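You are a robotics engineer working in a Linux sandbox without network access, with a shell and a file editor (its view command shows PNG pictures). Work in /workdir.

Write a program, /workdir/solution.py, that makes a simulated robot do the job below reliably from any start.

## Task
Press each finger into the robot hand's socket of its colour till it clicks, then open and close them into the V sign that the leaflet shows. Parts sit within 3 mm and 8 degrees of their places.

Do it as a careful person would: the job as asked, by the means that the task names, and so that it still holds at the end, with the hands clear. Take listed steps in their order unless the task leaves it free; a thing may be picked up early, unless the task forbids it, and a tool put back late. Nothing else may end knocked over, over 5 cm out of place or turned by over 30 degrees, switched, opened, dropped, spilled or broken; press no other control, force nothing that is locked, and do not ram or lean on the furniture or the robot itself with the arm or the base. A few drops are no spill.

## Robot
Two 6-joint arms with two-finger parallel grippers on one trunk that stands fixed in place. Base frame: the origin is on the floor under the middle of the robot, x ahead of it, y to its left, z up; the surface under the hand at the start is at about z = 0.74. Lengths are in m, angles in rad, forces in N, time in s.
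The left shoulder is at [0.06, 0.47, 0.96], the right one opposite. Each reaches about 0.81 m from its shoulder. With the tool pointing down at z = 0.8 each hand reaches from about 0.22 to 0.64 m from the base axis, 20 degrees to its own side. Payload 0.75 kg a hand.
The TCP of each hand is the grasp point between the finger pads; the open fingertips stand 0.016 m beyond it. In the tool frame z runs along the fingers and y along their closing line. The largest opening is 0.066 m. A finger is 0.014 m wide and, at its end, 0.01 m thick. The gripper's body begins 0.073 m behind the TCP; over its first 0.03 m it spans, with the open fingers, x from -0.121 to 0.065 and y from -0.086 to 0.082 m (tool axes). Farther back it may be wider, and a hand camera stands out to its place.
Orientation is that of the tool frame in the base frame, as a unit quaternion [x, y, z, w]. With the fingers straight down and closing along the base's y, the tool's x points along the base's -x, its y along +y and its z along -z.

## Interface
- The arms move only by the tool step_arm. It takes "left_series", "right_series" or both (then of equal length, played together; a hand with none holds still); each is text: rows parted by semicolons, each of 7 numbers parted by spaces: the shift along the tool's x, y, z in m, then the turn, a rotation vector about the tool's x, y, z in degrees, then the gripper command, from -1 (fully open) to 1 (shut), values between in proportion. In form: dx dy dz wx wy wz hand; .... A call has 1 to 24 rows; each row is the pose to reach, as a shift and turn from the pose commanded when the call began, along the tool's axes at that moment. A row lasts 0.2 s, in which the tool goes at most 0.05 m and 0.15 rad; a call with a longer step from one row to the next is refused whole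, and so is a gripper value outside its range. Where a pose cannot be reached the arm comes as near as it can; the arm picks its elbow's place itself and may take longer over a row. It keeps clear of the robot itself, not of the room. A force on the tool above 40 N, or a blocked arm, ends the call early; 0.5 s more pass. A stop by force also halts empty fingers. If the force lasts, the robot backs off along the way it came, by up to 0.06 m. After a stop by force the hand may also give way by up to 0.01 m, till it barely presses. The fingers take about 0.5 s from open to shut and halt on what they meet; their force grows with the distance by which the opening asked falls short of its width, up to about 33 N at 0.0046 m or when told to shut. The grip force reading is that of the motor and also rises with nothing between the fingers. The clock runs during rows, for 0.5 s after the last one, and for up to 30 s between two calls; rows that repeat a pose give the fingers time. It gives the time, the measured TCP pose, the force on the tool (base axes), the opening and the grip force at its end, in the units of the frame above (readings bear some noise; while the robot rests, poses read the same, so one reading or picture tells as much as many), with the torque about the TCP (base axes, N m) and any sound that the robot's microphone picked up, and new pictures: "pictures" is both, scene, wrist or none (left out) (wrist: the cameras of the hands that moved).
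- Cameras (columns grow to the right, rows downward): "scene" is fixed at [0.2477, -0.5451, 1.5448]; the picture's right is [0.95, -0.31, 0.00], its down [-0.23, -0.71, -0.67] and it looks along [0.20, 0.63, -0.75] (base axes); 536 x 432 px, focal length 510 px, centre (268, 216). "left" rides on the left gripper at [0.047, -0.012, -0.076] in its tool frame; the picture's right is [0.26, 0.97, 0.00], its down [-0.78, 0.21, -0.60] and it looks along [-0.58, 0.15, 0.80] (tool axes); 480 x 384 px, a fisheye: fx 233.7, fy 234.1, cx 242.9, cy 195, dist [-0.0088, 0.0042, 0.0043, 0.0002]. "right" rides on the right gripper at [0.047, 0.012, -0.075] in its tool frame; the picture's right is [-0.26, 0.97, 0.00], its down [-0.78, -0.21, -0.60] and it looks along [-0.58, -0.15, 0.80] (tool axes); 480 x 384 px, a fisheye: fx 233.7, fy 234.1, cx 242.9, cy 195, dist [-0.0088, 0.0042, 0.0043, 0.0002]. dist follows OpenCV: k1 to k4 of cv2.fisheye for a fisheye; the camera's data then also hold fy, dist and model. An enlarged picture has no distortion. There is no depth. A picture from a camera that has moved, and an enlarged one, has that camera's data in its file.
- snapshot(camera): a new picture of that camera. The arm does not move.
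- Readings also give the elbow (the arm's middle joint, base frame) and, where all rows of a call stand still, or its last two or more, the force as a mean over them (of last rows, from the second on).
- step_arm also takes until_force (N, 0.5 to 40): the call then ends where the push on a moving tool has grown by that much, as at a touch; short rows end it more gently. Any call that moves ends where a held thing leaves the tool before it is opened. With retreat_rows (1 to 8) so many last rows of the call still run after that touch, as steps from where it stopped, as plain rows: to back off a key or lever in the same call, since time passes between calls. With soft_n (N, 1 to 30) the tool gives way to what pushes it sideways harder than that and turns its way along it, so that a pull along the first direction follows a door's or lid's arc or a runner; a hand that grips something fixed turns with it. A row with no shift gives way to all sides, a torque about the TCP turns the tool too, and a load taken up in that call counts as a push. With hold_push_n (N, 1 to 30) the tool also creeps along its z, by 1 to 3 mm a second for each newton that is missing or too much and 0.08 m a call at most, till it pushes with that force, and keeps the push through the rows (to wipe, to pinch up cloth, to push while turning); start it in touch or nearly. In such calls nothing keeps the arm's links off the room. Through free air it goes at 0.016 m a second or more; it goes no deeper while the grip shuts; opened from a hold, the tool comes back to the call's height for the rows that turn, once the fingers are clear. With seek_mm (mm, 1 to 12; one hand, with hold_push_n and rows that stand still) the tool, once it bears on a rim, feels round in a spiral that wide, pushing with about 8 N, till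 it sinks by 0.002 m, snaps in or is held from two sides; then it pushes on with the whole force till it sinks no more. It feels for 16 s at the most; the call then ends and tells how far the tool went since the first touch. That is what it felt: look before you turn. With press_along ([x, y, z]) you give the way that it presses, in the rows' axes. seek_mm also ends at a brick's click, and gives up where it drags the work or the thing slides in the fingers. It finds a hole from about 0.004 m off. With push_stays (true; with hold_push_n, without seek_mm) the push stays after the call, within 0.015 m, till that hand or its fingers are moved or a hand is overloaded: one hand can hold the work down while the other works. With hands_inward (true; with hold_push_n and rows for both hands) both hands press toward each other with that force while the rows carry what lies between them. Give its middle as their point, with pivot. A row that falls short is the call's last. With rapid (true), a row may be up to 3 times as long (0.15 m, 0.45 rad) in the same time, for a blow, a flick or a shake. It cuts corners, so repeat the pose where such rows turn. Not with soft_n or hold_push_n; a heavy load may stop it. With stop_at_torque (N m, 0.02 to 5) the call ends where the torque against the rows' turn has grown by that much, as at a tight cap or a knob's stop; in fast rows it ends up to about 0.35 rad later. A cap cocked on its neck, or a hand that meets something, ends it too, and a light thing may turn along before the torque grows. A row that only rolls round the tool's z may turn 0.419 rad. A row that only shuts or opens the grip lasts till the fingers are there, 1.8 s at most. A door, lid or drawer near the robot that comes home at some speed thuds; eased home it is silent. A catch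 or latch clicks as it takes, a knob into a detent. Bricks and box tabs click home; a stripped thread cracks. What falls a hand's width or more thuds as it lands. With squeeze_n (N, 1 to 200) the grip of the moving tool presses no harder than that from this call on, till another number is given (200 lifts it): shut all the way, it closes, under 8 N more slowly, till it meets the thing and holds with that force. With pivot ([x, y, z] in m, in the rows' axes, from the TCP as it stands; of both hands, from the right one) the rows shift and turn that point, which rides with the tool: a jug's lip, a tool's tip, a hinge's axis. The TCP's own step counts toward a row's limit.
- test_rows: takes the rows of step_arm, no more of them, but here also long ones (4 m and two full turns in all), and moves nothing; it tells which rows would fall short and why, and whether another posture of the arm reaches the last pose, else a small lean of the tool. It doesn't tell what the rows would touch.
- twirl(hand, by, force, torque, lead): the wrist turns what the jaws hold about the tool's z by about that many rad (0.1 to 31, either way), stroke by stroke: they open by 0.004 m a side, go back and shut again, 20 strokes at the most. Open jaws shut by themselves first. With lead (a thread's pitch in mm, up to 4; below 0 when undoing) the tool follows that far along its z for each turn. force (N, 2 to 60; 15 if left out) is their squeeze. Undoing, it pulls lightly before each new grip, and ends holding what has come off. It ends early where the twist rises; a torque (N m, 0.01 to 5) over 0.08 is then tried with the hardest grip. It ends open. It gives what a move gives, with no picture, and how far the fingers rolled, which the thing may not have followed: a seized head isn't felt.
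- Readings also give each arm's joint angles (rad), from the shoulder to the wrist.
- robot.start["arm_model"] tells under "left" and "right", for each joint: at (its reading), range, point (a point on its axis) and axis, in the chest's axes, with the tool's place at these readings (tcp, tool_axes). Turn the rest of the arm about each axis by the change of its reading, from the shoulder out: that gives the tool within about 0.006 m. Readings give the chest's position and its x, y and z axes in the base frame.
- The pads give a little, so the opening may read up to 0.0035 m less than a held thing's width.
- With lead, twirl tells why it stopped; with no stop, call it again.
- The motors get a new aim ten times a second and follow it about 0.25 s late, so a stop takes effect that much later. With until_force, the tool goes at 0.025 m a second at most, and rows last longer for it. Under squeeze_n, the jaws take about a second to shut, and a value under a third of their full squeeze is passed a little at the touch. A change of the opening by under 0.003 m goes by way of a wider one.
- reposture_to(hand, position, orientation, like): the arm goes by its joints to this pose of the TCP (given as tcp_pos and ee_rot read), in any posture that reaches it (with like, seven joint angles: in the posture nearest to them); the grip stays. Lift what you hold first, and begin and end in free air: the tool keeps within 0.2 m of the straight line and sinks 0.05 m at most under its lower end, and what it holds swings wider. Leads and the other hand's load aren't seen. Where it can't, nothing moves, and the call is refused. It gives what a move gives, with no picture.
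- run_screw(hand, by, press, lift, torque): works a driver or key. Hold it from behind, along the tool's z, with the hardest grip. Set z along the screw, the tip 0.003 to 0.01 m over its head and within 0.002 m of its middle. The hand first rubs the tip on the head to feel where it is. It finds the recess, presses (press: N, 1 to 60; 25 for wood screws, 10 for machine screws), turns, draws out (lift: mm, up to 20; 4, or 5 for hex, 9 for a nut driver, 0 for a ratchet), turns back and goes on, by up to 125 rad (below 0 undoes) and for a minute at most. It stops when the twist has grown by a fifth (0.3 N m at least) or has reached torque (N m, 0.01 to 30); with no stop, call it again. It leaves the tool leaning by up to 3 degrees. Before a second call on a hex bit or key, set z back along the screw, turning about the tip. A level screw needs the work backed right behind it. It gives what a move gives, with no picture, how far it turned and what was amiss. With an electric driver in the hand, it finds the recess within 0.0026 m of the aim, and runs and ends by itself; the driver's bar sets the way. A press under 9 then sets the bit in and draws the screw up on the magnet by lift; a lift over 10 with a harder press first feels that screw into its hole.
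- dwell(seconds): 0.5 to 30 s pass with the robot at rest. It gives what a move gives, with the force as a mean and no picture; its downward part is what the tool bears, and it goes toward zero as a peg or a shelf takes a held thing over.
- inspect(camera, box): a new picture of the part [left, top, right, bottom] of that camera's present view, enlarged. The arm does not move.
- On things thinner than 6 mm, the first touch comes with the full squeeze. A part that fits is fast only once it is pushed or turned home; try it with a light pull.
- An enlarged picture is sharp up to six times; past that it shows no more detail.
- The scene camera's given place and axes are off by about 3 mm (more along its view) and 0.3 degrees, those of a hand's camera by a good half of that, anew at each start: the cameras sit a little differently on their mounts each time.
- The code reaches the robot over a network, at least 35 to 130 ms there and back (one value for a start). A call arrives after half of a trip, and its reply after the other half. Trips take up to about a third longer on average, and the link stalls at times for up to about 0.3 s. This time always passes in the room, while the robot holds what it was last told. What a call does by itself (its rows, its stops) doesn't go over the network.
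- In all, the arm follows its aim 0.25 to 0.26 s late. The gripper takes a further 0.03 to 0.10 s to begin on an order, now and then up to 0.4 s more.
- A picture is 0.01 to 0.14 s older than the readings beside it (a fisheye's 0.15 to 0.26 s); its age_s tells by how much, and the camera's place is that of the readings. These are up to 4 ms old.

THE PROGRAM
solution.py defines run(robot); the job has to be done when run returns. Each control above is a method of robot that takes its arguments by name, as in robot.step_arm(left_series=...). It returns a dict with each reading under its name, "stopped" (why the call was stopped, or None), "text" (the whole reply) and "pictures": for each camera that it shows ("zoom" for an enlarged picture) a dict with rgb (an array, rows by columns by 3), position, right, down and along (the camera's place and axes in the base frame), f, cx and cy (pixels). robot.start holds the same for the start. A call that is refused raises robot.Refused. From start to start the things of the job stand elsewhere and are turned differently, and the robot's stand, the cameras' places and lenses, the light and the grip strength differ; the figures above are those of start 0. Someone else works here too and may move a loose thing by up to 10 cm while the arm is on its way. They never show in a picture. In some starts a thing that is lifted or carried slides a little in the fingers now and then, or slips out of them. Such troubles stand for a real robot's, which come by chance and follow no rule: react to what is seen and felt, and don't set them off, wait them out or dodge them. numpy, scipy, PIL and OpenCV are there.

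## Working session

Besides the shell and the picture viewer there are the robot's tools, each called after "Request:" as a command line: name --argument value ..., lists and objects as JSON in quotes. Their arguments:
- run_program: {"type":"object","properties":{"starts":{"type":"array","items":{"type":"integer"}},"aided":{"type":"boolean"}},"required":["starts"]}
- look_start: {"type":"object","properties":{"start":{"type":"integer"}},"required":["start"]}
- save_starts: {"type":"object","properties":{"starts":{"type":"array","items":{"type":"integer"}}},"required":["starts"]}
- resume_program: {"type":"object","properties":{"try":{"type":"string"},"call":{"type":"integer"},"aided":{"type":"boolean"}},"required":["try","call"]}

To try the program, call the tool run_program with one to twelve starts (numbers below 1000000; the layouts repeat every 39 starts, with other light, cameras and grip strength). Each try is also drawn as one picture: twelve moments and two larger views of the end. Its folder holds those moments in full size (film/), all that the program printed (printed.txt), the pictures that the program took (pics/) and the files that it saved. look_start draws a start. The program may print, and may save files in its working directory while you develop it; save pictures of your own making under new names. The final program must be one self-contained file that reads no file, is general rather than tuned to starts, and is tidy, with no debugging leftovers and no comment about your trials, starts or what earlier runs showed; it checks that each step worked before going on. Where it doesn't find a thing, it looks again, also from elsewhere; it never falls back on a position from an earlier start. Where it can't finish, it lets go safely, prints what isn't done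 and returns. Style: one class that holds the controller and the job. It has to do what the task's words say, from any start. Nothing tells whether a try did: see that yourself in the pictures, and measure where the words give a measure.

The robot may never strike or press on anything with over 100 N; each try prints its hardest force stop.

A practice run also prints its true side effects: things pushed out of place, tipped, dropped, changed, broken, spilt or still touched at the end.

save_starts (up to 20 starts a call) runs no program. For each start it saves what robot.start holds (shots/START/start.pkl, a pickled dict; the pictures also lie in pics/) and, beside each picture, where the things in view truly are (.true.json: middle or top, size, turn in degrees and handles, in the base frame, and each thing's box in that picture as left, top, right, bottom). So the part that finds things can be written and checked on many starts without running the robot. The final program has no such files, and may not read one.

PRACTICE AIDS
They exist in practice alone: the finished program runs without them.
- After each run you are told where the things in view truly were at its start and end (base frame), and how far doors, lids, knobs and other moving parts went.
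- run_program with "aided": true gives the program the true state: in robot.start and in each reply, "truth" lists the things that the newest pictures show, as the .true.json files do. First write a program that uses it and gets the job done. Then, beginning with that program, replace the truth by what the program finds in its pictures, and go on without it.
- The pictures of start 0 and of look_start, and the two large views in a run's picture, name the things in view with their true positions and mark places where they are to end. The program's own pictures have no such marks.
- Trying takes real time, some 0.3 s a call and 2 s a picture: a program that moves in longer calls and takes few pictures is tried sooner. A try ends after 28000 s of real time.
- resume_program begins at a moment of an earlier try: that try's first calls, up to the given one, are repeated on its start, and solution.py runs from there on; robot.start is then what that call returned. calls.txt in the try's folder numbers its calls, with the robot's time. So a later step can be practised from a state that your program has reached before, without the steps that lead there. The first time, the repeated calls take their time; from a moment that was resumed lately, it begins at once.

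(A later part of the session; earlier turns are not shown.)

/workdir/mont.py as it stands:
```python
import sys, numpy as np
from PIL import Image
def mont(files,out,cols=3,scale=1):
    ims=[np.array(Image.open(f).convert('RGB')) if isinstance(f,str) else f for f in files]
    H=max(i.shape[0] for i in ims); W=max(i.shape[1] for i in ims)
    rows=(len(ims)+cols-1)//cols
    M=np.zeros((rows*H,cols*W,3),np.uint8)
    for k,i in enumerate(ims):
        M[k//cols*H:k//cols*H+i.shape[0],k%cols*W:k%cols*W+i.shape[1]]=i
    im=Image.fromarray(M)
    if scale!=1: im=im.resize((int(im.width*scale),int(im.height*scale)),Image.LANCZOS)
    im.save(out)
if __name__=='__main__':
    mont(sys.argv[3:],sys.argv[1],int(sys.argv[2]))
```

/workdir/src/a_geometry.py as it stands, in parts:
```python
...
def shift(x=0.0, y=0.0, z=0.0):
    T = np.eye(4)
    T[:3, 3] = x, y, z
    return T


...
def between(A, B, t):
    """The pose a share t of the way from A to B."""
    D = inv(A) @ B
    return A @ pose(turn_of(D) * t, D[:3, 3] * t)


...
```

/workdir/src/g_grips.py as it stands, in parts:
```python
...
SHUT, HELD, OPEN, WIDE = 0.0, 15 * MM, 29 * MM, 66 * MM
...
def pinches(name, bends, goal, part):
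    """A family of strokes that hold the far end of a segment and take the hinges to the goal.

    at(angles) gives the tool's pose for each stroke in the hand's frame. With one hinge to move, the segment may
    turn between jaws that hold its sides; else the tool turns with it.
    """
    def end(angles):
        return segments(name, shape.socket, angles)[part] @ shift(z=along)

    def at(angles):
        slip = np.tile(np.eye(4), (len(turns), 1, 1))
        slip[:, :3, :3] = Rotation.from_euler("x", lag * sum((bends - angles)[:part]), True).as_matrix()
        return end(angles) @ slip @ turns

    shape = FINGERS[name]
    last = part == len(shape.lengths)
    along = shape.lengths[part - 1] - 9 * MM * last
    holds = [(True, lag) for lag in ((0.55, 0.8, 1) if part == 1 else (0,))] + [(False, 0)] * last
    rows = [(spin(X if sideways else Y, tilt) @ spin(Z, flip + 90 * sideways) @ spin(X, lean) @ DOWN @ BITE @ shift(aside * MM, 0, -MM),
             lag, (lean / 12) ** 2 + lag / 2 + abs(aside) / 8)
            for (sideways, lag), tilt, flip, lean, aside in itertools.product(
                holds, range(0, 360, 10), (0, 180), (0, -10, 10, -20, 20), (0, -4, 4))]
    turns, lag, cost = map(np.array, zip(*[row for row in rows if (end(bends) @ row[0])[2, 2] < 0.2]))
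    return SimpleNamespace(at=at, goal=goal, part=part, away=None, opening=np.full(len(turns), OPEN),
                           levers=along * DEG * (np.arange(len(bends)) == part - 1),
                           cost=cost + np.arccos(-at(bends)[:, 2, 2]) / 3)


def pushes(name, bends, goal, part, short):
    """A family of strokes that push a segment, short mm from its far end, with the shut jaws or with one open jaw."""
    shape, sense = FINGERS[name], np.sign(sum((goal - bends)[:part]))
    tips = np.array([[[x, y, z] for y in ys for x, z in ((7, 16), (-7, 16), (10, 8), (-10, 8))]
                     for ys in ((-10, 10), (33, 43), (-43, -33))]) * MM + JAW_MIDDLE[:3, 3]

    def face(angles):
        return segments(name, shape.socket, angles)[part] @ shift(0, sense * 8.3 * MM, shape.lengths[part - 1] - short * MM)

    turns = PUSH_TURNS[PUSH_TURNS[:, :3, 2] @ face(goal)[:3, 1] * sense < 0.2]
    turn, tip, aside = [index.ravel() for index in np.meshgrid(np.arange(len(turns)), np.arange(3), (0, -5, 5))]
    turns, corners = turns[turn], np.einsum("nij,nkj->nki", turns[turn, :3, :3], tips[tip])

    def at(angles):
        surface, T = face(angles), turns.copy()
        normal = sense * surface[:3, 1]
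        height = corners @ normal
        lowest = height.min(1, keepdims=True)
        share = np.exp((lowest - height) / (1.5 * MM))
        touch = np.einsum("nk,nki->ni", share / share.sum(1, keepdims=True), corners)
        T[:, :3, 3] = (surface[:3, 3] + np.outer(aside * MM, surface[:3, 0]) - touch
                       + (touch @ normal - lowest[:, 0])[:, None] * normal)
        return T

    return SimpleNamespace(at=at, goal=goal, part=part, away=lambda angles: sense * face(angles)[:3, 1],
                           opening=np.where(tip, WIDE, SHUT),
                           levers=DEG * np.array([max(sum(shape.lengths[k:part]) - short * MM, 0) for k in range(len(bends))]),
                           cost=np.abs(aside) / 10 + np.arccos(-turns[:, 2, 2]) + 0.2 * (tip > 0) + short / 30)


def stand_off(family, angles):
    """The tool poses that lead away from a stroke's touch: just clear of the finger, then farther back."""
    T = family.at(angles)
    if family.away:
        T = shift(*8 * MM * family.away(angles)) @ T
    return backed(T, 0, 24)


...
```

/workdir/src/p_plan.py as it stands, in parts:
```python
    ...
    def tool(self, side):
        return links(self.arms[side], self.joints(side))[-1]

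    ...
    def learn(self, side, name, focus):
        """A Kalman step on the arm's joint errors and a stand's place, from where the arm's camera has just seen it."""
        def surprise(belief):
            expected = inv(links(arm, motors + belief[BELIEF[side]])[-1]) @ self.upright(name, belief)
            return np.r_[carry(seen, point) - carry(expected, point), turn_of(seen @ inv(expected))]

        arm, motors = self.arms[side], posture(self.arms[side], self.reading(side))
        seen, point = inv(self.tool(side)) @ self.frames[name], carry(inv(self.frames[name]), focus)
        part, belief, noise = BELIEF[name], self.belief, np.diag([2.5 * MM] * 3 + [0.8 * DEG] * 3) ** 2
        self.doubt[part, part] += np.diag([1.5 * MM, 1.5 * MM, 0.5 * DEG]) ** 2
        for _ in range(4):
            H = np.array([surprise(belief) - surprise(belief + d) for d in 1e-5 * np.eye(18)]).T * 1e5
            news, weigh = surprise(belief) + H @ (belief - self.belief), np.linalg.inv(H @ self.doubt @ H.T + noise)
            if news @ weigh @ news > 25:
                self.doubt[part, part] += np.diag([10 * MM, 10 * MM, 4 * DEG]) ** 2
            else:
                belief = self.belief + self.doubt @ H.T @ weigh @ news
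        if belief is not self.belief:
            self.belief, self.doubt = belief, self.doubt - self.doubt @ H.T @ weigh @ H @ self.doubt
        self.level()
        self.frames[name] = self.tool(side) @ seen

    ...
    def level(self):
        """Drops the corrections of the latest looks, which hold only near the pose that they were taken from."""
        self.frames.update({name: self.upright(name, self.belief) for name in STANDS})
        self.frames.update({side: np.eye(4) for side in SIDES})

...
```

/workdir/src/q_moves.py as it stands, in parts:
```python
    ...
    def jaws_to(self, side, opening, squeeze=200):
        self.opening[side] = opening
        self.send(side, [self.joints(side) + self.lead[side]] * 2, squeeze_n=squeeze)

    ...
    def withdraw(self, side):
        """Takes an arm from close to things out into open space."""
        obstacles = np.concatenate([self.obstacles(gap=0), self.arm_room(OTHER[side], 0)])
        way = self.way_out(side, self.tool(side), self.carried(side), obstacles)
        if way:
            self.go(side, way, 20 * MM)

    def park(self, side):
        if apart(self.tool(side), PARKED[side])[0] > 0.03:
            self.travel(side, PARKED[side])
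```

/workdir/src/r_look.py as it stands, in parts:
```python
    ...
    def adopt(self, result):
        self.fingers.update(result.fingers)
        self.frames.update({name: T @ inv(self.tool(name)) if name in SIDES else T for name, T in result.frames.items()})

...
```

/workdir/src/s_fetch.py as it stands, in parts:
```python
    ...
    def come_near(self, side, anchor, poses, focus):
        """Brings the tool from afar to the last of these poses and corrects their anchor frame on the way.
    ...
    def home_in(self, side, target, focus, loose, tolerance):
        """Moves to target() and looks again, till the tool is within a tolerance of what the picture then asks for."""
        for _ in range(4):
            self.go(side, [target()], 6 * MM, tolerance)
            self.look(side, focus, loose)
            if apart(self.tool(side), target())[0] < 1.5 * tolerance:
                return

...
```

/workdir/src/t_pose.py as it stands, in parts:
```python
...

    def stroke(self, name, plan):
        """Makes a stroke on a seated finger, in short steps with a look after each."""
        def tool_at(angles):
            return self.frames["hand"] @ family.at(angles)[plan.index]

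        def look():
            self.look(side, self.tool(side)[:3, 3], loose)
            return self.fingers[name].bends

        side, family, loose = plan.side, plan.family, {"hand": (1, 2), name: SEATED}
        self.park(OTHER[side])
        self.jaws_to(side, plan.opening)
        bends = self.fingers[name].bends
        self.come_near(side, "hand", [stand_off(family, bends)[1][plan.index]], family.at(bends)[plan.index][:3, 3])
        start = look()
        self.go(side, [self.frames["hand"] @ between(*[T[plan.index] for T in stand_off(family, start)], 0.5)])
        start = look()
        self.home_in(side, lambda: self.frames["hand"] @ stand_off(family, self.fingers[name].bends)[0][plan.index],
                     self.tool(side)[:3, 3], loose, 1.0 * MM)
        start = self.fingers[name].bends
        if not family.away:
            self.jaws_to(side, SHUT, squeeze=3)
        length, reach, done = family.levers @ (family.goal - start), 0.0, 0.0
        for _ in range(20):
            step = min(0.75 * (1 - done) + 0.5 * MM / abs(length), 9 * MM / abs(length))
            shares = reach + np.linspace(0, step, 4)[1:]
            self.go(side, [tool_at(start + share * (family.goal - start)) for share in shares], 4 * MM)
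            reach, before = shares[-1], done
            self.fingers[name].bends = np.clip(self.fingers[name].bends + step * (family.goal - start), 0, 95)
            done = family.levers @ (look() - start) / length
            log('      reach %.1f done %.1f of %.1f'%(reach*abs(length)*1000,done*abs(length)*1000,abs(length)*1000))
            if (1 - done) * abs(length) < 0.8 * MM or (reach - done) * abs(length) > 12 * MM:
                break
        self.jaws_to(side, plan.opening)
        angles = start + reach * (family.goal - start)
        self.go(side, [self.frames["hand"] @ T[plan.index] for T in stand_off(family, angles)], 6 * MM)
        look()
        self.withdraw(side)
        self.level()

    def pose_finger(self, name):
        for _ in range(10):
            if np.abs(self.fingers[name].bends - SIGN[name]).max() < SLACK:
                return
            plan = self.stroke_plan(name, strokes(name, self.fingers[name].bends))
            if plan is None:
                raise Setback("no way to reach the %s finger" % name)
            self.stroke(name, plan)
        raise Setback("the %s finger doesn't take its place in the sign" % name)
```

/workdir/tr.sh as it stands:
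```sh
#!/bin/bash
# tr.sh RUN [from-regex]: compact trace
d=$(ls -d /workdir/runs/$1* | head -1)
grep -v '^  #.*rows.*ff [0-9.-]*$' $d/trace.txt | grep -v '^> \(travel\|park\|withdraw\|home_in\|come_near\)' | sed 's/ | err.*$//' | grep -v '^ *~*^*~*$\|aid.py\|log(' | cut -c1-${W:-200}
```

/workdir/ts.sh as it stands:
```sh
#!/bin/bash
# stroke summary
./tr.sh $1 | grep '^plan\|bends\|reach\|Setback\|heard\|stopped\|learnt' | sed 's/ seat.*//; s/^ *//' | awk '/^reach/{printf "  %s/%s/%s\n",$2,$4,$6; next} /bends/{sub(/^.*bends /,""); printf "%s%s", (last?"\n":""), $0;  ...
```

View /workdir/tmp/m.png

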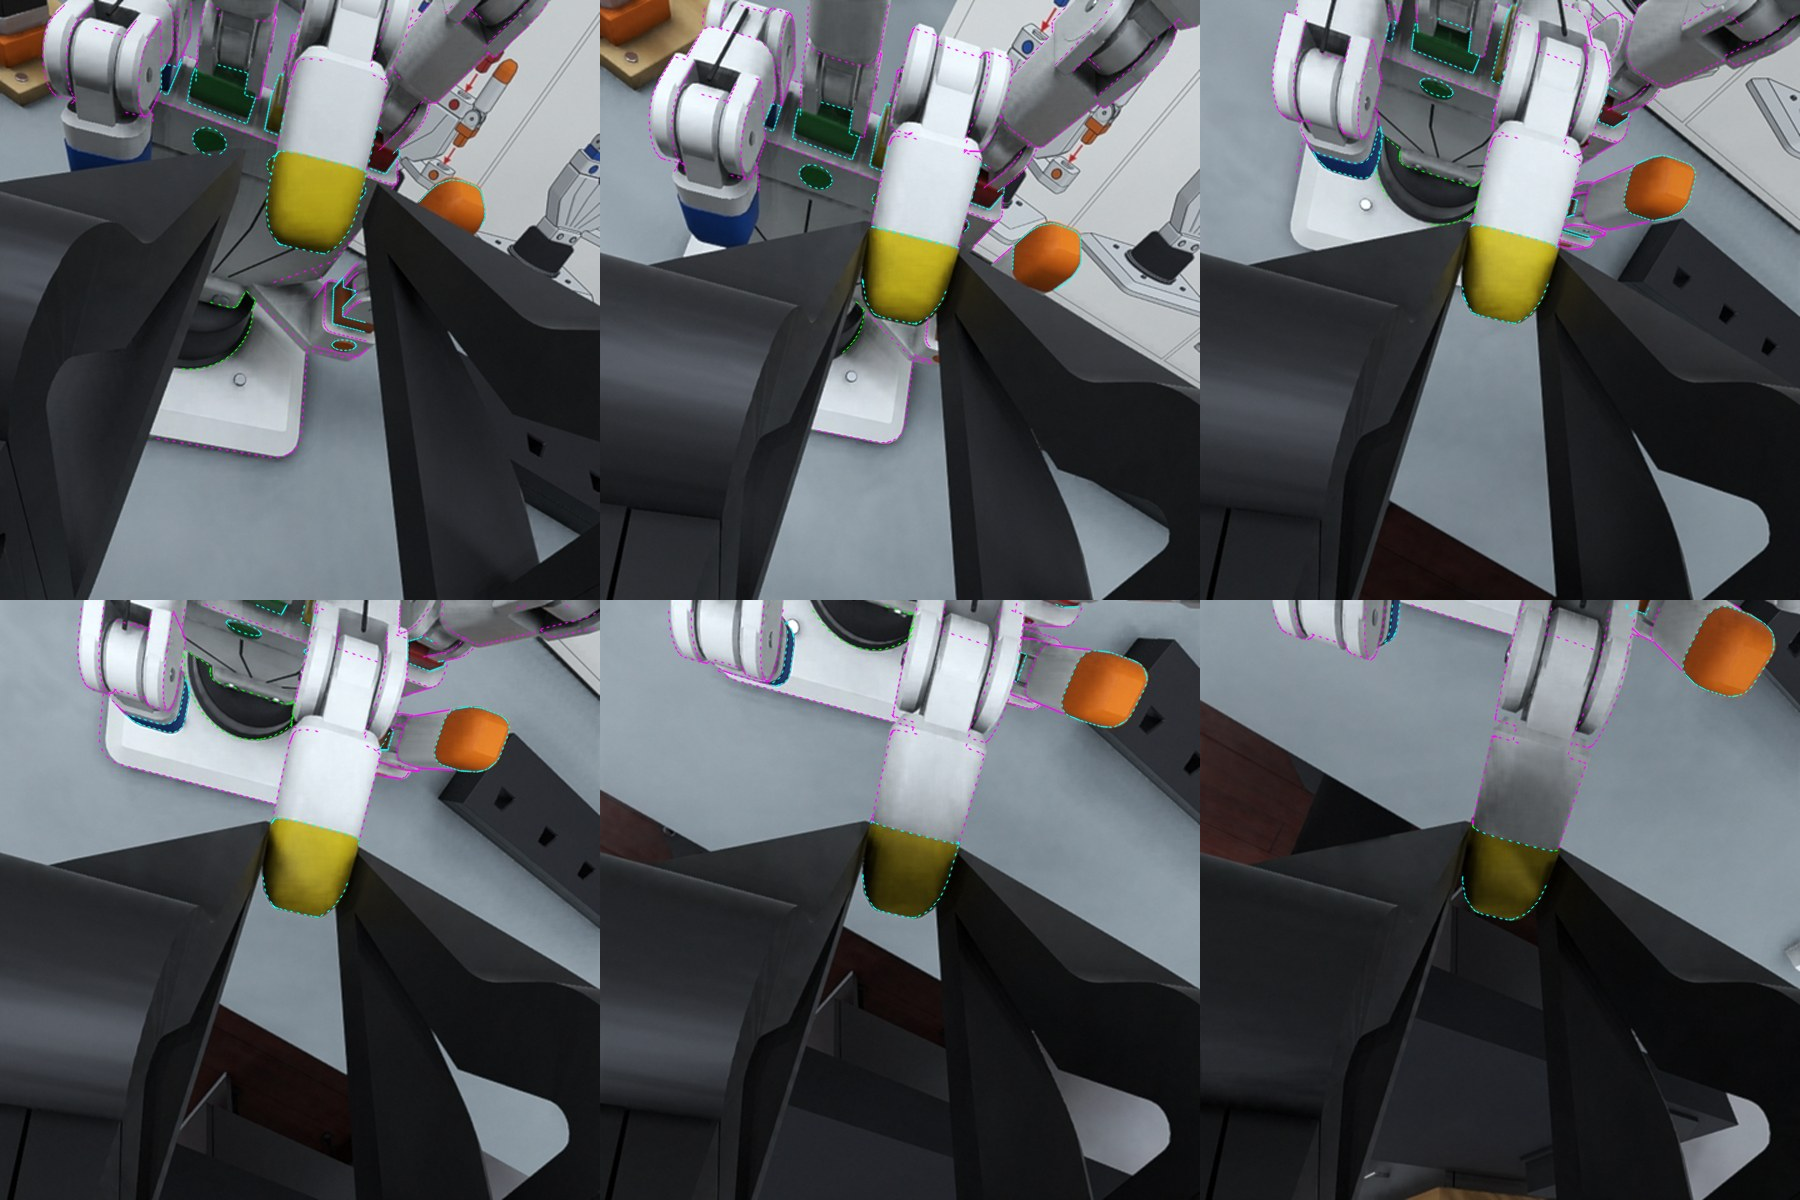

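```bash
cd /workdir; python3 - <<'E'
p='src/t_pose.py'; s=open(p).read()
a=s.index('    def stroke('); b=s.index('    def pose_finger')
s=s[:a]+'''    def stroke(self, name, plan):
        """Makes a stroke on a seated finger, in short steps with a look after each."""
        def look():
            self.look(side, self.tool(side)[:3, 3], loose)
            return self.fingers[name].bends

        def clear_of(angles):
            return [self.frames["hand"] @ T[i] for T in stand_off(family, angles)]

        side, family, i, loose = plan.side, plan.family, plan.index, {"hand": (1, 2), name: SEATED}
        self.park(OTHER[side])
        self.jaws_to(side, plan.opening)
        bends = self.fingers[name].bends
        self.come_near(side, "hand", [stand_off(family, bends)[1][i]], family.at(bends)[i][:3, 3])
        self.go(side, [between(*clear_of(look()), 0.5)])
        look()
        self.home_in(side, lambda: clear_of(self.fingers[name].bends)[0], self.tool(side)[:3, 3], loose, 1.0 * MM)
        aim = bends = self.fingers[name].bends
        if not family.away:
            self.jaws_to(side, SHUT, squeeze=20 if family.firm[i] else 4)
        left = abs(family.levers @ (family.goal - bends))
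        change, lost = (family.goal - bends) / left, 0.0
        while left > 0.8 * MM and lost < 8 * MM and np.abs(family.goal - bends)[family.levers > 0].max() > 2:
            step, hand = min(0.75 * left + 0.5 * MM, 9 * MM), self.frames["hand"]
            if family.firm[i]:
                aim, hand = bends, self.tool(side) @ inv(family.at(bends)[i])
            self.go(side, [hand @ family.at(aim + share * step * change)[i] for share in (1 / 3, 2 / 3, 1)], 4 * MM)
            aim, self.fingers[name].bends = aim + step * change, np.clip(bends + step * change, 0, 95)
            bends, before = look(), left
            left = family.levers @ (family.goal - bends) * np.sign(family.levers @ change)
            lost += step - (before - left)
            log('      reach %.1f done %.1f of %.1f'%(step*1000,lost*1000,left*1000))
        self.jaws_to(side, plan.opening)
        ends = clear_of(bends)
        self.go(side, [shift(*(self.tool(side) - self.frames["hand"] @ family.at(bends)[i])[:3, 3]) @ T for T in ends], 6 * MM)
        look()
        self.withdraw(side)
        self.level()

'''+s[b:]
open(p,'w').write(s)
p='src/g_grips.py'; s=open(p).read()
s=s.replace("away=None, opening=np.full(len(turns), OPEN),","away=None, opening=np.full(len(turns), OPEN), firm=lag == 0,")
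s=s.replace("opening=np.where(tip, WIDE, SHUT),","opening=np.where(tip, WIDE, SHUT), firm=np.zeros(len(tip), bool),")
s=s.replace("along = shape.lengths[part - 1] - 9 * MM * last","along = shape.lengths[part - 1] - 12 * MM * last")
open(p,'w').write(s)
p='src/r_look.py'; s=open(p).read()
s=s.replace('''        self.fingers.update(result.fingers)
''','''        for name, f in result.fingers.items():
            self.fingers[name] = SimpleNamespace(on=f.on, T=f.T, bends=np.clip(f.bends, 0, 95))
''')
open(p,'w').write(s)
p='src/p_plan.py'; s=open(p).read()
s=s.replace("self.doubt[part, part] += np.diag([1.5 * MM, 1.5 * MM, 0.5 * DEG]) ** 2","self.doubt[part, part] += np.diag([0.7 * MM, 0.7 * MM, 0.3 * DEG]) ** 2")
open(p,'w').write(s)
E
grep -n "f = self.fingers\[name\]" src/*.py
```

```text
src/s_fetch.py:42:        f = self.fingers[name]
src/s_fetch.py:123:        f = self.fingers[name]
src/s_fetch.py:133:        f = self.fingers[name]
```

Request:
resume_program --try "021_start1" --call 325 --aided true

```text
start 1: the program ran to its end; ended at 1042 s after 286 calls; force stops 0; side effects: wh ring on the floor; picture: runs/023_start1/film.png
truly, at the start (base frame, m): printed robot hand middle [0.484, 0.108, 0.818], turned -66.0 degrees; printed index finger middle [0.533, -0.104, 0.78], turned -84.0 degrees; printed long finger middle [0.546, -0.241, 0.78], turned -84.0 degrees; printed ring finger middle [0.542, -0.195, 0.78], turned -84.0 degrees; printed little finger middle [0.528, -0.058, 0.78], turned -84.0 degrees; printed thumb middle [0.537, -0.15, 0.78], turned -84.0 degrees; ring finger tip middle [0.541, -0.188, 0.852], turned to 0.0 degrees (shut 0.0, open 95.0); index finger tip middle [0.534, -0.116, 0.85], turned to 0.0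 degrees (shut 0.0, open 95.0); ring finger link middle [0.542, -0.193, 0.814], turned to 0.0 degrees (shut 0.0, open 95.0); thumb tip middle [0.537, -0.15, 0.82], turned to 0.0 degrees (shut 0.0, open 95.0); long finger link middle [0.523, -0.243, 0.795], turned to 85.0 degrees (shut 0.0, open 95.0); long finger tip middle [0.498, -0.248, 0.777], turned to 85.0 degrees (shut 0.0, open 95.0); index finger link middle [0.533, -0.108, 0.814], turned to 0.0 degrees (shut 0.0, open 95.0); little finger link middle [0.51, -0.06, 0.795], turned to 85.0 degrees (shut 0.0, open 95.0); little finger tip middle [0.491, -0.063, 0.782], turned to 85.0 degrees (shut 0.0, open 95.0); new nozzle middle [0.416, -0.405, 0.766], turned 90.0 degrees
truly, at the end (base frame, m): printed robot hand middle [0.483, 0.107, 0.818], turned -65.0 degrees; printed index finger middle [0.498, 0.076, 0.9], turned -65.0 degrees; printed long finger middle [0.488, 0.098, 0.9], turned -65.0 degrees; printed ring finger middle [0.372, -0.1, 0.011], turned -172.0 degrees; printed little finger middle [0.468, 0.141, 0.9], turned -66.0 degrees; printed thumb middle [0.488, 0.04, 0.838], turned -66.0 degrees; heater cover middle [0.456, -0.53, 0.818], turned -90.0 degrees; new nozzle middle [0.416, -0.405, 0.766], turned 90.0 degrees; nozzle block middle [0.416, -0.405, 0.753], turned -90.0 degrees; green plug middle [0.341, 0.335, 0.746], turned 180.0 degrees; red plug middle [0.386, 0.362, 0.746], turned 180.0 degrees; little finger link middle [0.452, 0.134, 0.915], turned to 87.3 degrees (shut 0.0, open 95.0); yellow plug middle [0.431, 0.327, 0.746], turned 180.0 degrees; little finger tip middle [0.436, 0.125, 0.903], turned to 84.9 degrees (shut 0.0, open 95.0); blue plug middle [0.476, 0.352, 0.746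], turned 180.0 degrees; long finger tip middle [0.484, 0.104, 0.978], turned to 2.0 degrees (shut 0.0, open 95.0)
truly, parts that move: ring finger tip turns from 0 (shut) to 95 (open) degrees: 0 at the start, 0 to 37.3 on the way, 37.3 at the end; index finger tip turns from 0 (shut) to 95 (open) degrees: 0 at the start, 0 to 0 on the way, 0 at the end; ring finger link turns from 0 (shut) to 95 (open) degrees: 0 at the start, 0 to 65.7 on the way, 65.7 at the end; thumb tip turns from 0 (shut) to 95 (open) degrees: 0 at the start, 0 to 87.1 on the way, 87.1 at the end; long finger link turns from 0 (shut) to 95 (open) degrees: 85 at the start, -0 to 85 on the way, 0 at the end; long finger tip turns from 0 (shut) to 95 (open) degrees: 85 at the start, 2 to 85.9 on the way, 2 at the end; index finger link turns from 0 (shut) to 95 (open) degrees: 0 at the start, 0 to 0 on the way, 0 at the end; little finger link turns from 0 (shut) to 95 (open) degrees: 85 at the start, 85 to 87.3 on the way, 87.3 at the end
```

```bash
cd /workdir; ./ts.sh 023_start1 | head -120
```

```text
plan yellow [86. 82.] 1.1 L t19@-110 pinchx1 45,82 0s
learnt left [-0.2 0. -0.2 -1.4 1.2 1.7] hand [482.3 109.4 -66.4]
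[85.4 84. ] [84.1, 85.0] ; [84.6 84.8] [84.1, 85.0] ; [85.2 84.3] [84.1, 85.0] ; [85.6 84.1] [84.1, 85.0] ; [77.4 85.3] [77.6, 85.0] ; 9.0/2.5/25.5
[67.2 84.5] [66.5, 85.0] ; 9.0/3.5/17.5
[49.6 83.8] [47.7, 85.0] ; 9.0/-1.3/3.7
[47.9 84.4] [46.9, 85.0] ; 3.2/0.6/2.3
[47.5 84.4] [46.3, 85.0] ; 2.2/2.5/2.0
[46.7 84.7] [46.2, 85.0] ; 2.0/3.9/1.4
[48.2 83.9] [46.2, 85.0] ; 
plan yellow [48. 84.] 1.0 L t7@164 pinchx2 50,8 1s
learnt left [ 0. 0.1 -0.2 -2. 1.4 2.4] hand [481.7 109.9 -66.2]
[48.4 83.9] [46.2, 85.0] ; [47.8 85.1] [46.2, 85.0] ; [48. 84.8] [46.2, 85.0] ; [42. 87.8] [46.2, 85.0] ; [48.4 84.4] [46.2, 85.0] ; [47.9 84.9] [46.2, 85.0] ; [45.6 73. ] [44.5, 72.4] ; 9.0/2.3/36.9
[45.3 57.2] [44.0, 57.2] ; 9.0/2.3/27.9
[44.7 41.5] [41.8, 43.6] ; 9.0/2.4/19.0
[42.7 26.8] [40.0, 29.4] ; 9.0/3.1/10.7
[42.7 12.4] [41.3, 13.7] ; 8.5/3.4/2.5
[43.3 7.1] [41.3, 9.4] ; 2.4/2.8/-0.5
[44.5 5.1] [41.3, 9.4] ; 
plan yellow [45. 5.] 1.8 L t45@-100s push2 1,1 1s
learnt left [ 0.1 0.2 -0.2 -2.2 1.5 2.4] hand [481.5 110. -66.2]
[43.2 7.3] [41.3, 9.4] ; [42.9 7.6] [41.3, 9.4] ; [41.4 8.5] [41.3, 9.4] ; [38.2 7.7] [36.8, 9.3] ; 9.0/4.2/55.7
[30.1 7.3] [28.5, 9.2] ; 9.0/1.7/44.3
[21.3 8. ] [19.9, 9.1] ; 9.0/-1.2/32.3
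[15. 9.1] [14.5, 9.1] ; 9.0/-0.3/24.3
[8.1 8.6] [7.6, 9.0] ; 9.0/-1.1/14.5
[1.8 8.7] [1.3, 9.0] ; 9.0/-0.8/5.8
[0.5 4.2] [-0.0, 4.6] ; 4.8/-0.6/1.2
[0.9 1. ] [-0.0, 2.6] ; 1.4/-0.5/-0.2
[0.6 0.8] [0.0, 2.0] ; 
plan green [0. 2.] 1.6 L t10@-160w push2 70,1 1s
learnt left [ 0.2 0.3 -0.3 -2. 1.9 2.4] hand [480.2 110.7 -65.8]
[0.2 2.5] [0.0, 2.8] ; [0.1 2.7] [0.0, 2.8] ; [0. 3.1] [0.0, 2.8] ; [7.3 0.4] [0.0, 2.8] ; 9.0/1.4/80.0
[17.9 0. ] [10.0, 2.9] ; 9.0/-2.9/66.7
[24.7 0. ] [17.4, 3.0] ; 9.0/-2.5/58.1
[33.7 0. ] [25.8, 3.1] ; 9.0/-4.8/46.8
[39.7 0. ] [32.6, 3.2] ; 9.0/-3.3/39.2
[46.6 0. ] [39.5, 3.4] ; 9.0/-3.0/30.5
[51.2 0.1] [44.2, 3.5] ; 9.0/0.1/24.7
[59.4 1.1] [54.3, 3.6] ; 9.0/-1.8/13.8
[66.4 1.6] [61.3, 3.7] ; 9.0/-2.0/4.6
[69.6 1.6] [64.3, 3.9] ; 3.9/-2.1/0.5
[66.4 5. ] [64.5, 4.0] ; 
plan green [66. 5.] 2.1 L t55@-82 pinchx2 30,86 3s
learnt left [ 0.2 0.3 -0.3 -2. 2. 2.4] hand [479.9 111. -65.8]
[69.5 9.9] [64.5, 4.0] ; [68.2 9.1] [64.5, 4.0] ; [68.8 10. ] [64.5, 4.0] ; [63.8 31.9] [64.5, 14.1] ; 9.0/-2.5/28.4
[58.1 48.5] [65.2, 17.2] ; 9.0/-2.2/19.7
[56.6 52.2] [65.3, 22.2] ; 9.0/4.9/17.8
[44.2 63.6] [65.5, 29.7] ; 9.0/7.8/11.8
[46.4 78.8] [65.7, 37.3] ; 9.0/8.8/3.8
#509 t=839 L rows 2 p [0.4168 0.096 0.9169] F [-1.1, 1.1, 1.6] w 28.7 ff 0.0 heard: thud
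[47.9 80.5] [65.7, 37.3] ; 
plan green [48. 81.] 2.1 L t17@-113 pinchx2 40,86 5s
learnt left [ 0.2 0.3 -0.4 -2. 2.2 2.4] hand [479.1 111. -65.8]
[48.7 80.2] [65.7, 37.3] ; [48.5 80.3] [65.7, 37.3] ; [48.3 79. ] [65.7, 37.3] ; [47. 80.2] [65.7, 37.3] ; [41.9 85.4] [65.7, 37.3] ; 2.8/0.1/0.3
[41.9 88.7] [65.7, 37.3] ; 
plan green [42. 89.] 1.8 L t20@-160w push1 86,88 4s
learnt left [ 0.2 0.4 -0.4 -2. 2.2 2.4] hand [478.8 111.2 -65.9]
[41.9 89.1] [65.7, 37.3] ; [42.5 88.9] [65.7, 37.3] ; [41.1 88.7] [65.7, 37.3] ; [41. 88.4] [65.7, 37.3] ; [54.8 88.9] [65.7, 37.3] ; 9.0/0.1/20.3
[69.3 89.6] [65.7, 37.3] ; 9.0/-0.4/10.8
[84.2 89.3] [65.7, 37.3] ; 8.6/-1.4/1.1
[82.1 89. ] [65.7, 37.3] ; 
plan orange [0.] 3.4 R t32@-59w push1 86 7s
learnt right [ 0.5 -0.1 -0. -1.6 1.2 -1.7] hand [479.5 111.2 -65.6]
[0.] [None, 0.0] ; [0.2] [None, 0.0] ; [0.] [None, 0.0] ; [0.2] [None, 0.0] ; [17.5] [None, 17.9] ; 9.0/-2.3/44.5
[34.5] [None, 34.9] ; 9.0/-4.3/33.4
[49.5] [None, 49.9] ; 9.0/-5.0/23.7
[61.8] [None, 62.6] ; 9.0/-4.0/15.7
[73.3] [None, 73.7] ; 9.0/-2.5/8.2
[80.7] [None, 81.4] ; 6.7/-0.6/3.4
[85.1] [None, 87.1] ; 3.1/-0.4/0.6
[86.] [None, 87.1] ; 
```

```bash
cd /workdir; grep -n 'heard\|^> press\|^> release\|^> set_in' runs/021_start1/trace.txt | cut -c1-170; awk '/^> press green/{f=1} /^> let_go/{f=0} f' runs/021_start1/trace.txt | cut -c1-200; grep -n '^plan\|ov0[6-8]' runs/023_start1/trace.txt | cut -c1-90 | sed -n 5,50p
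```

```text
44:> set_in blue [call 24]
72:> press blue [call 40]
76:  #44 t=67 R rows 3 p [0.4318 0.1296 0.9204] F [-3.8, -5.5, 7.1] w 17.6 ff 27.2 heard: snap
79:> release blue [call 45]
130:> set_in yellow [call 75]
161:> press yellow [call 94]
162:  #95 t=138 R rows 3 p [0.4403 0.0827 0.9243] F [2.8, 7.8, 6.2] w 17.5 ff 26.7 heard: snap
165:> release yellow [call 96]
209:> set_in green [call 120]
230:  #133 t=199 R rows 4 p [0.4688 0.1283 0.9815] F [1.8, 4.0, 4.3] w 16.4 ff 26.7 heard: snap
233:> release green [call 134]
401:> set_in red [call 239]
445:> press red [call 262]
449:  #266 t=420 R rows 3 p [0.4999 0.0696 0.9612] F [-0.2, 1.0, 13.2] w 17.6 ff 27.1 heard: snap
453:> release red [call 267]
500:> set_in orange [call 294]
538:> press orange [call 317]
541:  #320 t=489 R rows 3 p [0.4788 0.0367 0.8968] F [-2.8, -2.9, 6.7] w 15.2 ff 26.6 heard: snap
544:> release orange [call 321]
215:  ov061 hand+yellow  share 0.75 n 2386 x -0.0 0.2 0.2 -0.0 0.1 0.2 0.0 0.0 0.0 0.0 0.0
219:  ov062 hand+yellow  share 0.72 n 2268 x -0.0 -0.0 0.2 0.1 0.0 0.0 0.0 0.0 0.0 0.0 0.0
224:  ov063 hand+yellow  share 0.77 n 2595 x 0.1 -0.0 -0.2 -0.1 -0.3 0.1 0.0 0.0 0.0 0.0 0
229:plan green [0. 2.] 1.6 L t10@-160w push2 70,1 1s
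237:  ov064 hand S share 0.72 n 898 x -0.3 -0.9 1.1 -0.0 0.9 -0.5 | err 0.1 0.1 0.2 0.2 0.
241:  ov065 hand  share 0.73 n 981 x 0.1 -0.0 -0.2 -0.1 0.1 -0.2 | err 0.1 0.1 0.2 0.2 0.4
243:  ov066 hand  share 0.72 n 994 x -0.1 -0.0 -0.0 0.0 0.4 -0.1 | err 0.1 0.1 0.2 0.2 0.4
244:  ov067 hand+green  share 0.76 n 1088 x -0.0 0.1 -0.2 0.4 0.0 0.1 0.0 0.0 0.0 0.0 0.0 
247:  ov068 hand+green  share 0.73 n 1148 x 0.2 0.1 -0.0 -0.3 0.2 0.5 0.0 0.0 0.0 0.0 0.0 
251:  ov069 hand+green  share 0.66 n 1097 x -0.0 0.1 -0.1 -0.2 0.1 -0.1 0.0 0.0 0.0 0.0 0.
252:  ov070 hand+green S share 0.68 n 1131 x -0.0 0.1 -0.1 -0.1 0.1 -0.1 0.0 0.0 0.0 0.0 0
255:  ov071 hand+green  share 0.66 n 878 x -0.4 -0.2 0.2 0.1 0.3 0.7 0.0 0.0 0.0 0.0 0.0 0
256:  ov072 hand+green S share 0.65 n 869 x -0.4 -0.3 0.2 0.1 0.3 0.8 0.0 0.0 0.0 0.0 0.0 
260:  ov073 hand+green  share 0.50 n 548 x -0.1 -0.2 -0.2 -0.4 -0.3 -1.3 0.0 0.0 0.0 0.0 0
261:  ov074 hand+green S share 0.67 n 750 x 0.2 -0.4 -1.3 -1.2 0.4 1.9 0.0 0.0 0.0 0.0 0.0
265:  ov075 hand+green  share 0.62 n 659 x 0.1 -0.2 0.8 -1.1 -1.4 0.3 0.0 0.0 0.0 0.0 0.0 
266:  ov076 hand+green S share 0.64 n 676 x 0.1 -0.2 1.0 -1.0 -1.6 0.2 0.0 0.0 0.0 0.0 0.0
270:  ov077 hand+green  share 0.57 n 627 x -0.1 0.3 0.3 0.5 0.1 -0.2 0.0 0.0 0.0 0.0 0.0 0
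271:  ov078 hand+green S share 0.59 n 647 x -0.1 0.4 0.2 0.8 0.4 0.1 0.0 0.0 0.0 0.0 0.0 0
275:  ov079 hand+green  share 0.60 n 676 x -0.0 -0.2 0.2 -0.9 -0.3 -0.1 0.0 0.0 0.0 0.0 0.
276:  ov080 hand+green S share 0.61 n 683 x -0.0 -0.1 0.6 -0.3 -0.9 -0.4 0.0 0.0 0.0 0.0 0
280:  ov081 hand+green  share 0.58 n 689 x 0.1 0.1 0.0 0.5 -0.2 -0.1 0.0 0.0 0.0 0.0 0.0 0
281:  ov082 hand+green S share 0.60 n 716 x 0.1 0.1 0.2 0.7 -0.5 -0.1 0.0 0.0 0.0 0.0 0.0 
285:  ov083 hand+green  share 0.58 n 702 x -0.0 0.1 0.4 -0.5 -0.8 0.2 0.0 0.0 0.0 0.0 0.0 
286:  ov084 hand+green S share 0.60 n 734 x 0.1 0.2 0.6 -0.2 -1.3 -0.0 0.0 0.0 0.0 0.0 0.0
290:  ov085 hand+green  share 0.53 n 1182 x -0.4 -0.3 -0.1 -1.2 1.9 0.4 0.0 0.0 0.0 0.0 0.
291:  ov086 hand+green S share 0.57 n 1272 x -0.3 0.4 -0.9 2.4 1.8 -3.6 0.0 0.0 0.0 0.0 0.
295:  ov087 hand+green  share 0.56 n 1246 x 0.1 0.0 0.0 -0.2 -0.3 -0.2 0.0 0.0 0.0 0.0 0.0
296:  ov088 hand+green S share 0.57 n 1253 x -0.0 0.7 -0.6 2.8 -0.0 -2.8 -0.0 0.0 0.0 0.0 
300:  ov089 hand+green  share 0.54 n 1166 x -0.1 -0.2 0.0 -0.2 0.1 -0.1 0.0 0.0 0.0 0.0 0.
309:plan green [66.  5.] 2.1 L t55@-82 pinchx2 30,86 3s
367:plan green [48. 81.] 2.1 L t17@-113 pinchx2 40,86 5s
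419:plan green [42. 89.] 1.8 L t20@-160w push1 86,88 4s
471:plan orange [0.] 3.4 R t32@-59w push1 86 7s
```

```bash
cd /workdir; sed -n 209,240p runs/021_start1/trace.txt | sed 's/ | err.*//' | cut -c1-170; python3 mont.py tmp/m.png 3 runs/023_start1/ov0{70,74,78,89}.jpg runs/023_start1/ov{095,104}.jpg; sed -n 309,366p runs/023_start1/trace.txt | grep ov | cut -c1-70
```

```text
> set_in green [call 120]
> park left [call 120]
> come_near right hand [call 120]
> travel right [call 120]
  #121 t=184 R rows 21 p [ 0.5302 -0.0431  1.0506] F [-5.7, -7.2, -0.4] w 16.4 ff 27.2
  #122 t=188 R rows 18 p [0.4646 0.1288 1.049 ] F [-2.2, -3.5, 0.5] w 16.4 ff 27.1
  ov042 hand S share 0.85 n 1374 x -0.2 -0.8 0.0 2.0 0.8 2.0
       toolerr right ([-2.   1.4  0. ] mm, [ 0.4 -0.6  0.4] deg) q [ 1.16  0.87  0.75 -1.35  0.78 -1.82]
       learnt right [ 0.1 -0.1 -0.1 -1.5  1.2 -1.8] hand [484.1 108.7 -66.3]
  #124 t=191 R rows 4 p [0.4658 0.1302 1.0325] F [0.7, 2.4, 2.4] w 16.4 ff 26.9
  ov043 hand  share 0.90 n 1286 x -0.1 0.1 -0.1 -0.5 -0.5 -0.1
  #126 t=193 R rows 3 p [0.4657 0.1292 1.0149] F [-1.0, -2.2, 1.2] w 16.4 ff 26.9
  ov044 hand  share 0.87 n 1100 x -0.2 0.1 0.1 0.0 -0.0 -1.1
  ov045 hand+green  share 0.82 n 1534 x 0.2 0.0 -0.0 0.0 0.5 1.0 0.0 0.1 -0.0 0.0 0.1 0.3 -0.0 0.1
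       green right bends [-0.8  1.3] true [0.0, 0.1] seat ([-1.7 -0.8 35.4] mm, [-0.2 -0.2  0.2] deg)
  #129 t=195 R rows 5 p [0.4665 0.1279 0.9996] F [-1.0, 1.9, 1.1] w 16.4 ff 27.6
  ov046 hand+green  share 0.83 n 1429 x -0.0 -0.1 0.0 0.3 -0.1 -0.3 0.0 0.2 -0.1 0.1 0.1 0.0 -0.3 0.0
       green right bends [-1.   1.3] true [0.0, 0.1] seat ([-0.4 -1.1 20.7] mm, [-0.2 -0.3  0.2] deg)
  #131 t=197 R rows 3 p [0.4677 0.1277 0.9886] F [-4.5, -10.3, 1.3] w 16.4 ff 26.9
  ov047 hand+green  share 0.86 n 1358 x -0.1 0.1 0.1 -0.4 -0.0 -0.3 -0.0 -0.0 -0.1 0.1 0.1 -0.0 0.0 0.2
       green right bends [-1.   1.5] true [-0.0, -0.0] seat ([ 0.4 -0.7 10. ] mm, [-0.7 -0.5  0. ] deg)
  #133 t=199 R rows 4 p [0.4688 0.1283 0.9815] F [1.8, 4.0, 4.3] w 16.4 ff 26.7 heard: snap
  ov048 hand+green  share 0.84 n 1300 x 0.1 -0.0 -0.1 -0.2 0.3 0.1 0.0 -0.6 -0.1 -0.4 0.1 -1.6 -0.7 0.2
       green right bends [-1.8  1.8] true [-0.0, -0.0] seat ([0.2 0.4 2.9] mm, [-0.4 -0.4  0. ] deg)
> release green [call 134]
  #135 t=200 R rows 2 p [0.4695 0.1273 0.9819] F [1.5, 4.0, 0.2] w 16.4 ff 26.8
> let_go right [call 135]
  #136 t=201 R rows 2 p [0.4694 0.1274 0.9824] F [1.8, 5.1, 0.0] w 29.1 ff 0.1
  #137 t=203 R rows 4 p [0.4468 0.1173 0.9854] F [5.9, 10.5, -2.4] w 29.1 ff 0.0
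> withdraw right [call 137]
  #138 t=204 R rows 3 p [0.4296 0.1084 0.988 ] F [4.9, 10.3, -1.8] w 29.1 ff 0.0
plan red 8.8 Re2y12>Lk1x80 5s
  ov092 hand S share 0.74 n 1312 x -0.5 -0.5 -0.3 0.6 0.2 -0.6 | err 0
  ov093 hand  share 0.76 n 1351 x 0.0 0.0 -0.0 -0.2 -0.2 0.2 | err 0.1
  ov094 hand  share 0.71 n 2419 x -0.3 -0.0 0.1 -0.1 0.1 -0.9 | err 0.
  ov095 hand+green  share 0.71 n 2031 x -0.0 -0.0 0.0 -0.1 -0.1 0.5 0.
  ov096 hand+green  share 0.73 n 2496 x 0.2 0.0 0.0 0.5 0.1 0.0 0.0 0.
  ov097 hand+green  share 0.70 n 1763 x -0.2 -0.1 -0.1 -0.7 0.5 0.3 0.
  ov098 hand+green  share 0.56 n 1977 x 0.2 -0.0 -0.0 -0.1 0.2 -0.1 0.
  ov099 hand+green S share 0.61 n 2133 x 0.2 0.0 -0.0 -0.0 0.2 -0.1 0.
  ov100 hand+green  share 0.61 n 2214 x 0.1 0.2 0.1 0.0 -0.1 -0.5 0.0 
  ov101 hand+green S share 0.62 n 2226 x 0.0 0.2 0.1 0.1 -0.1 -0.5 -0.
  ov102 hand+green  share 0.56 n 1877 x 0.2 -0.0 -0.0 0.2 0.1 0.3 0.0 
  ov103 hand+green S share 0.60 n 2110 x 0.1 -0.0 -0.0 0.1 0.1 0.3 -0.
  ov104 hand+green  share 0.52 n 769 x -0.1 -0.1 0.2 -0.3 -0.2 -0.4 0.
  ov105 hand+green S share 0.52 n 1587 x -0.1 -0.1 0.2 -0.3 -0.1 -0.4 
  ov106 hand+green  share 0.52 n 794 x 0.4 0.2 0.5 -0.1 -0.3 0.2 0.0 0
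  ov107 hand+green S share 0.58 n 882 x 0.4 0.3 0.6 0.2 -0.3 0.0 0.0 0
  ov108 hand+green  share 0.64 n 1032 x 0.2 0.1 -0.3 -0.2 0.4 1.0 0.0 
  ov109 hand+green S share 0.63 n 1027 x 0.2 0.2 -0.5 -0.1 0.6 1.1 0.0
```

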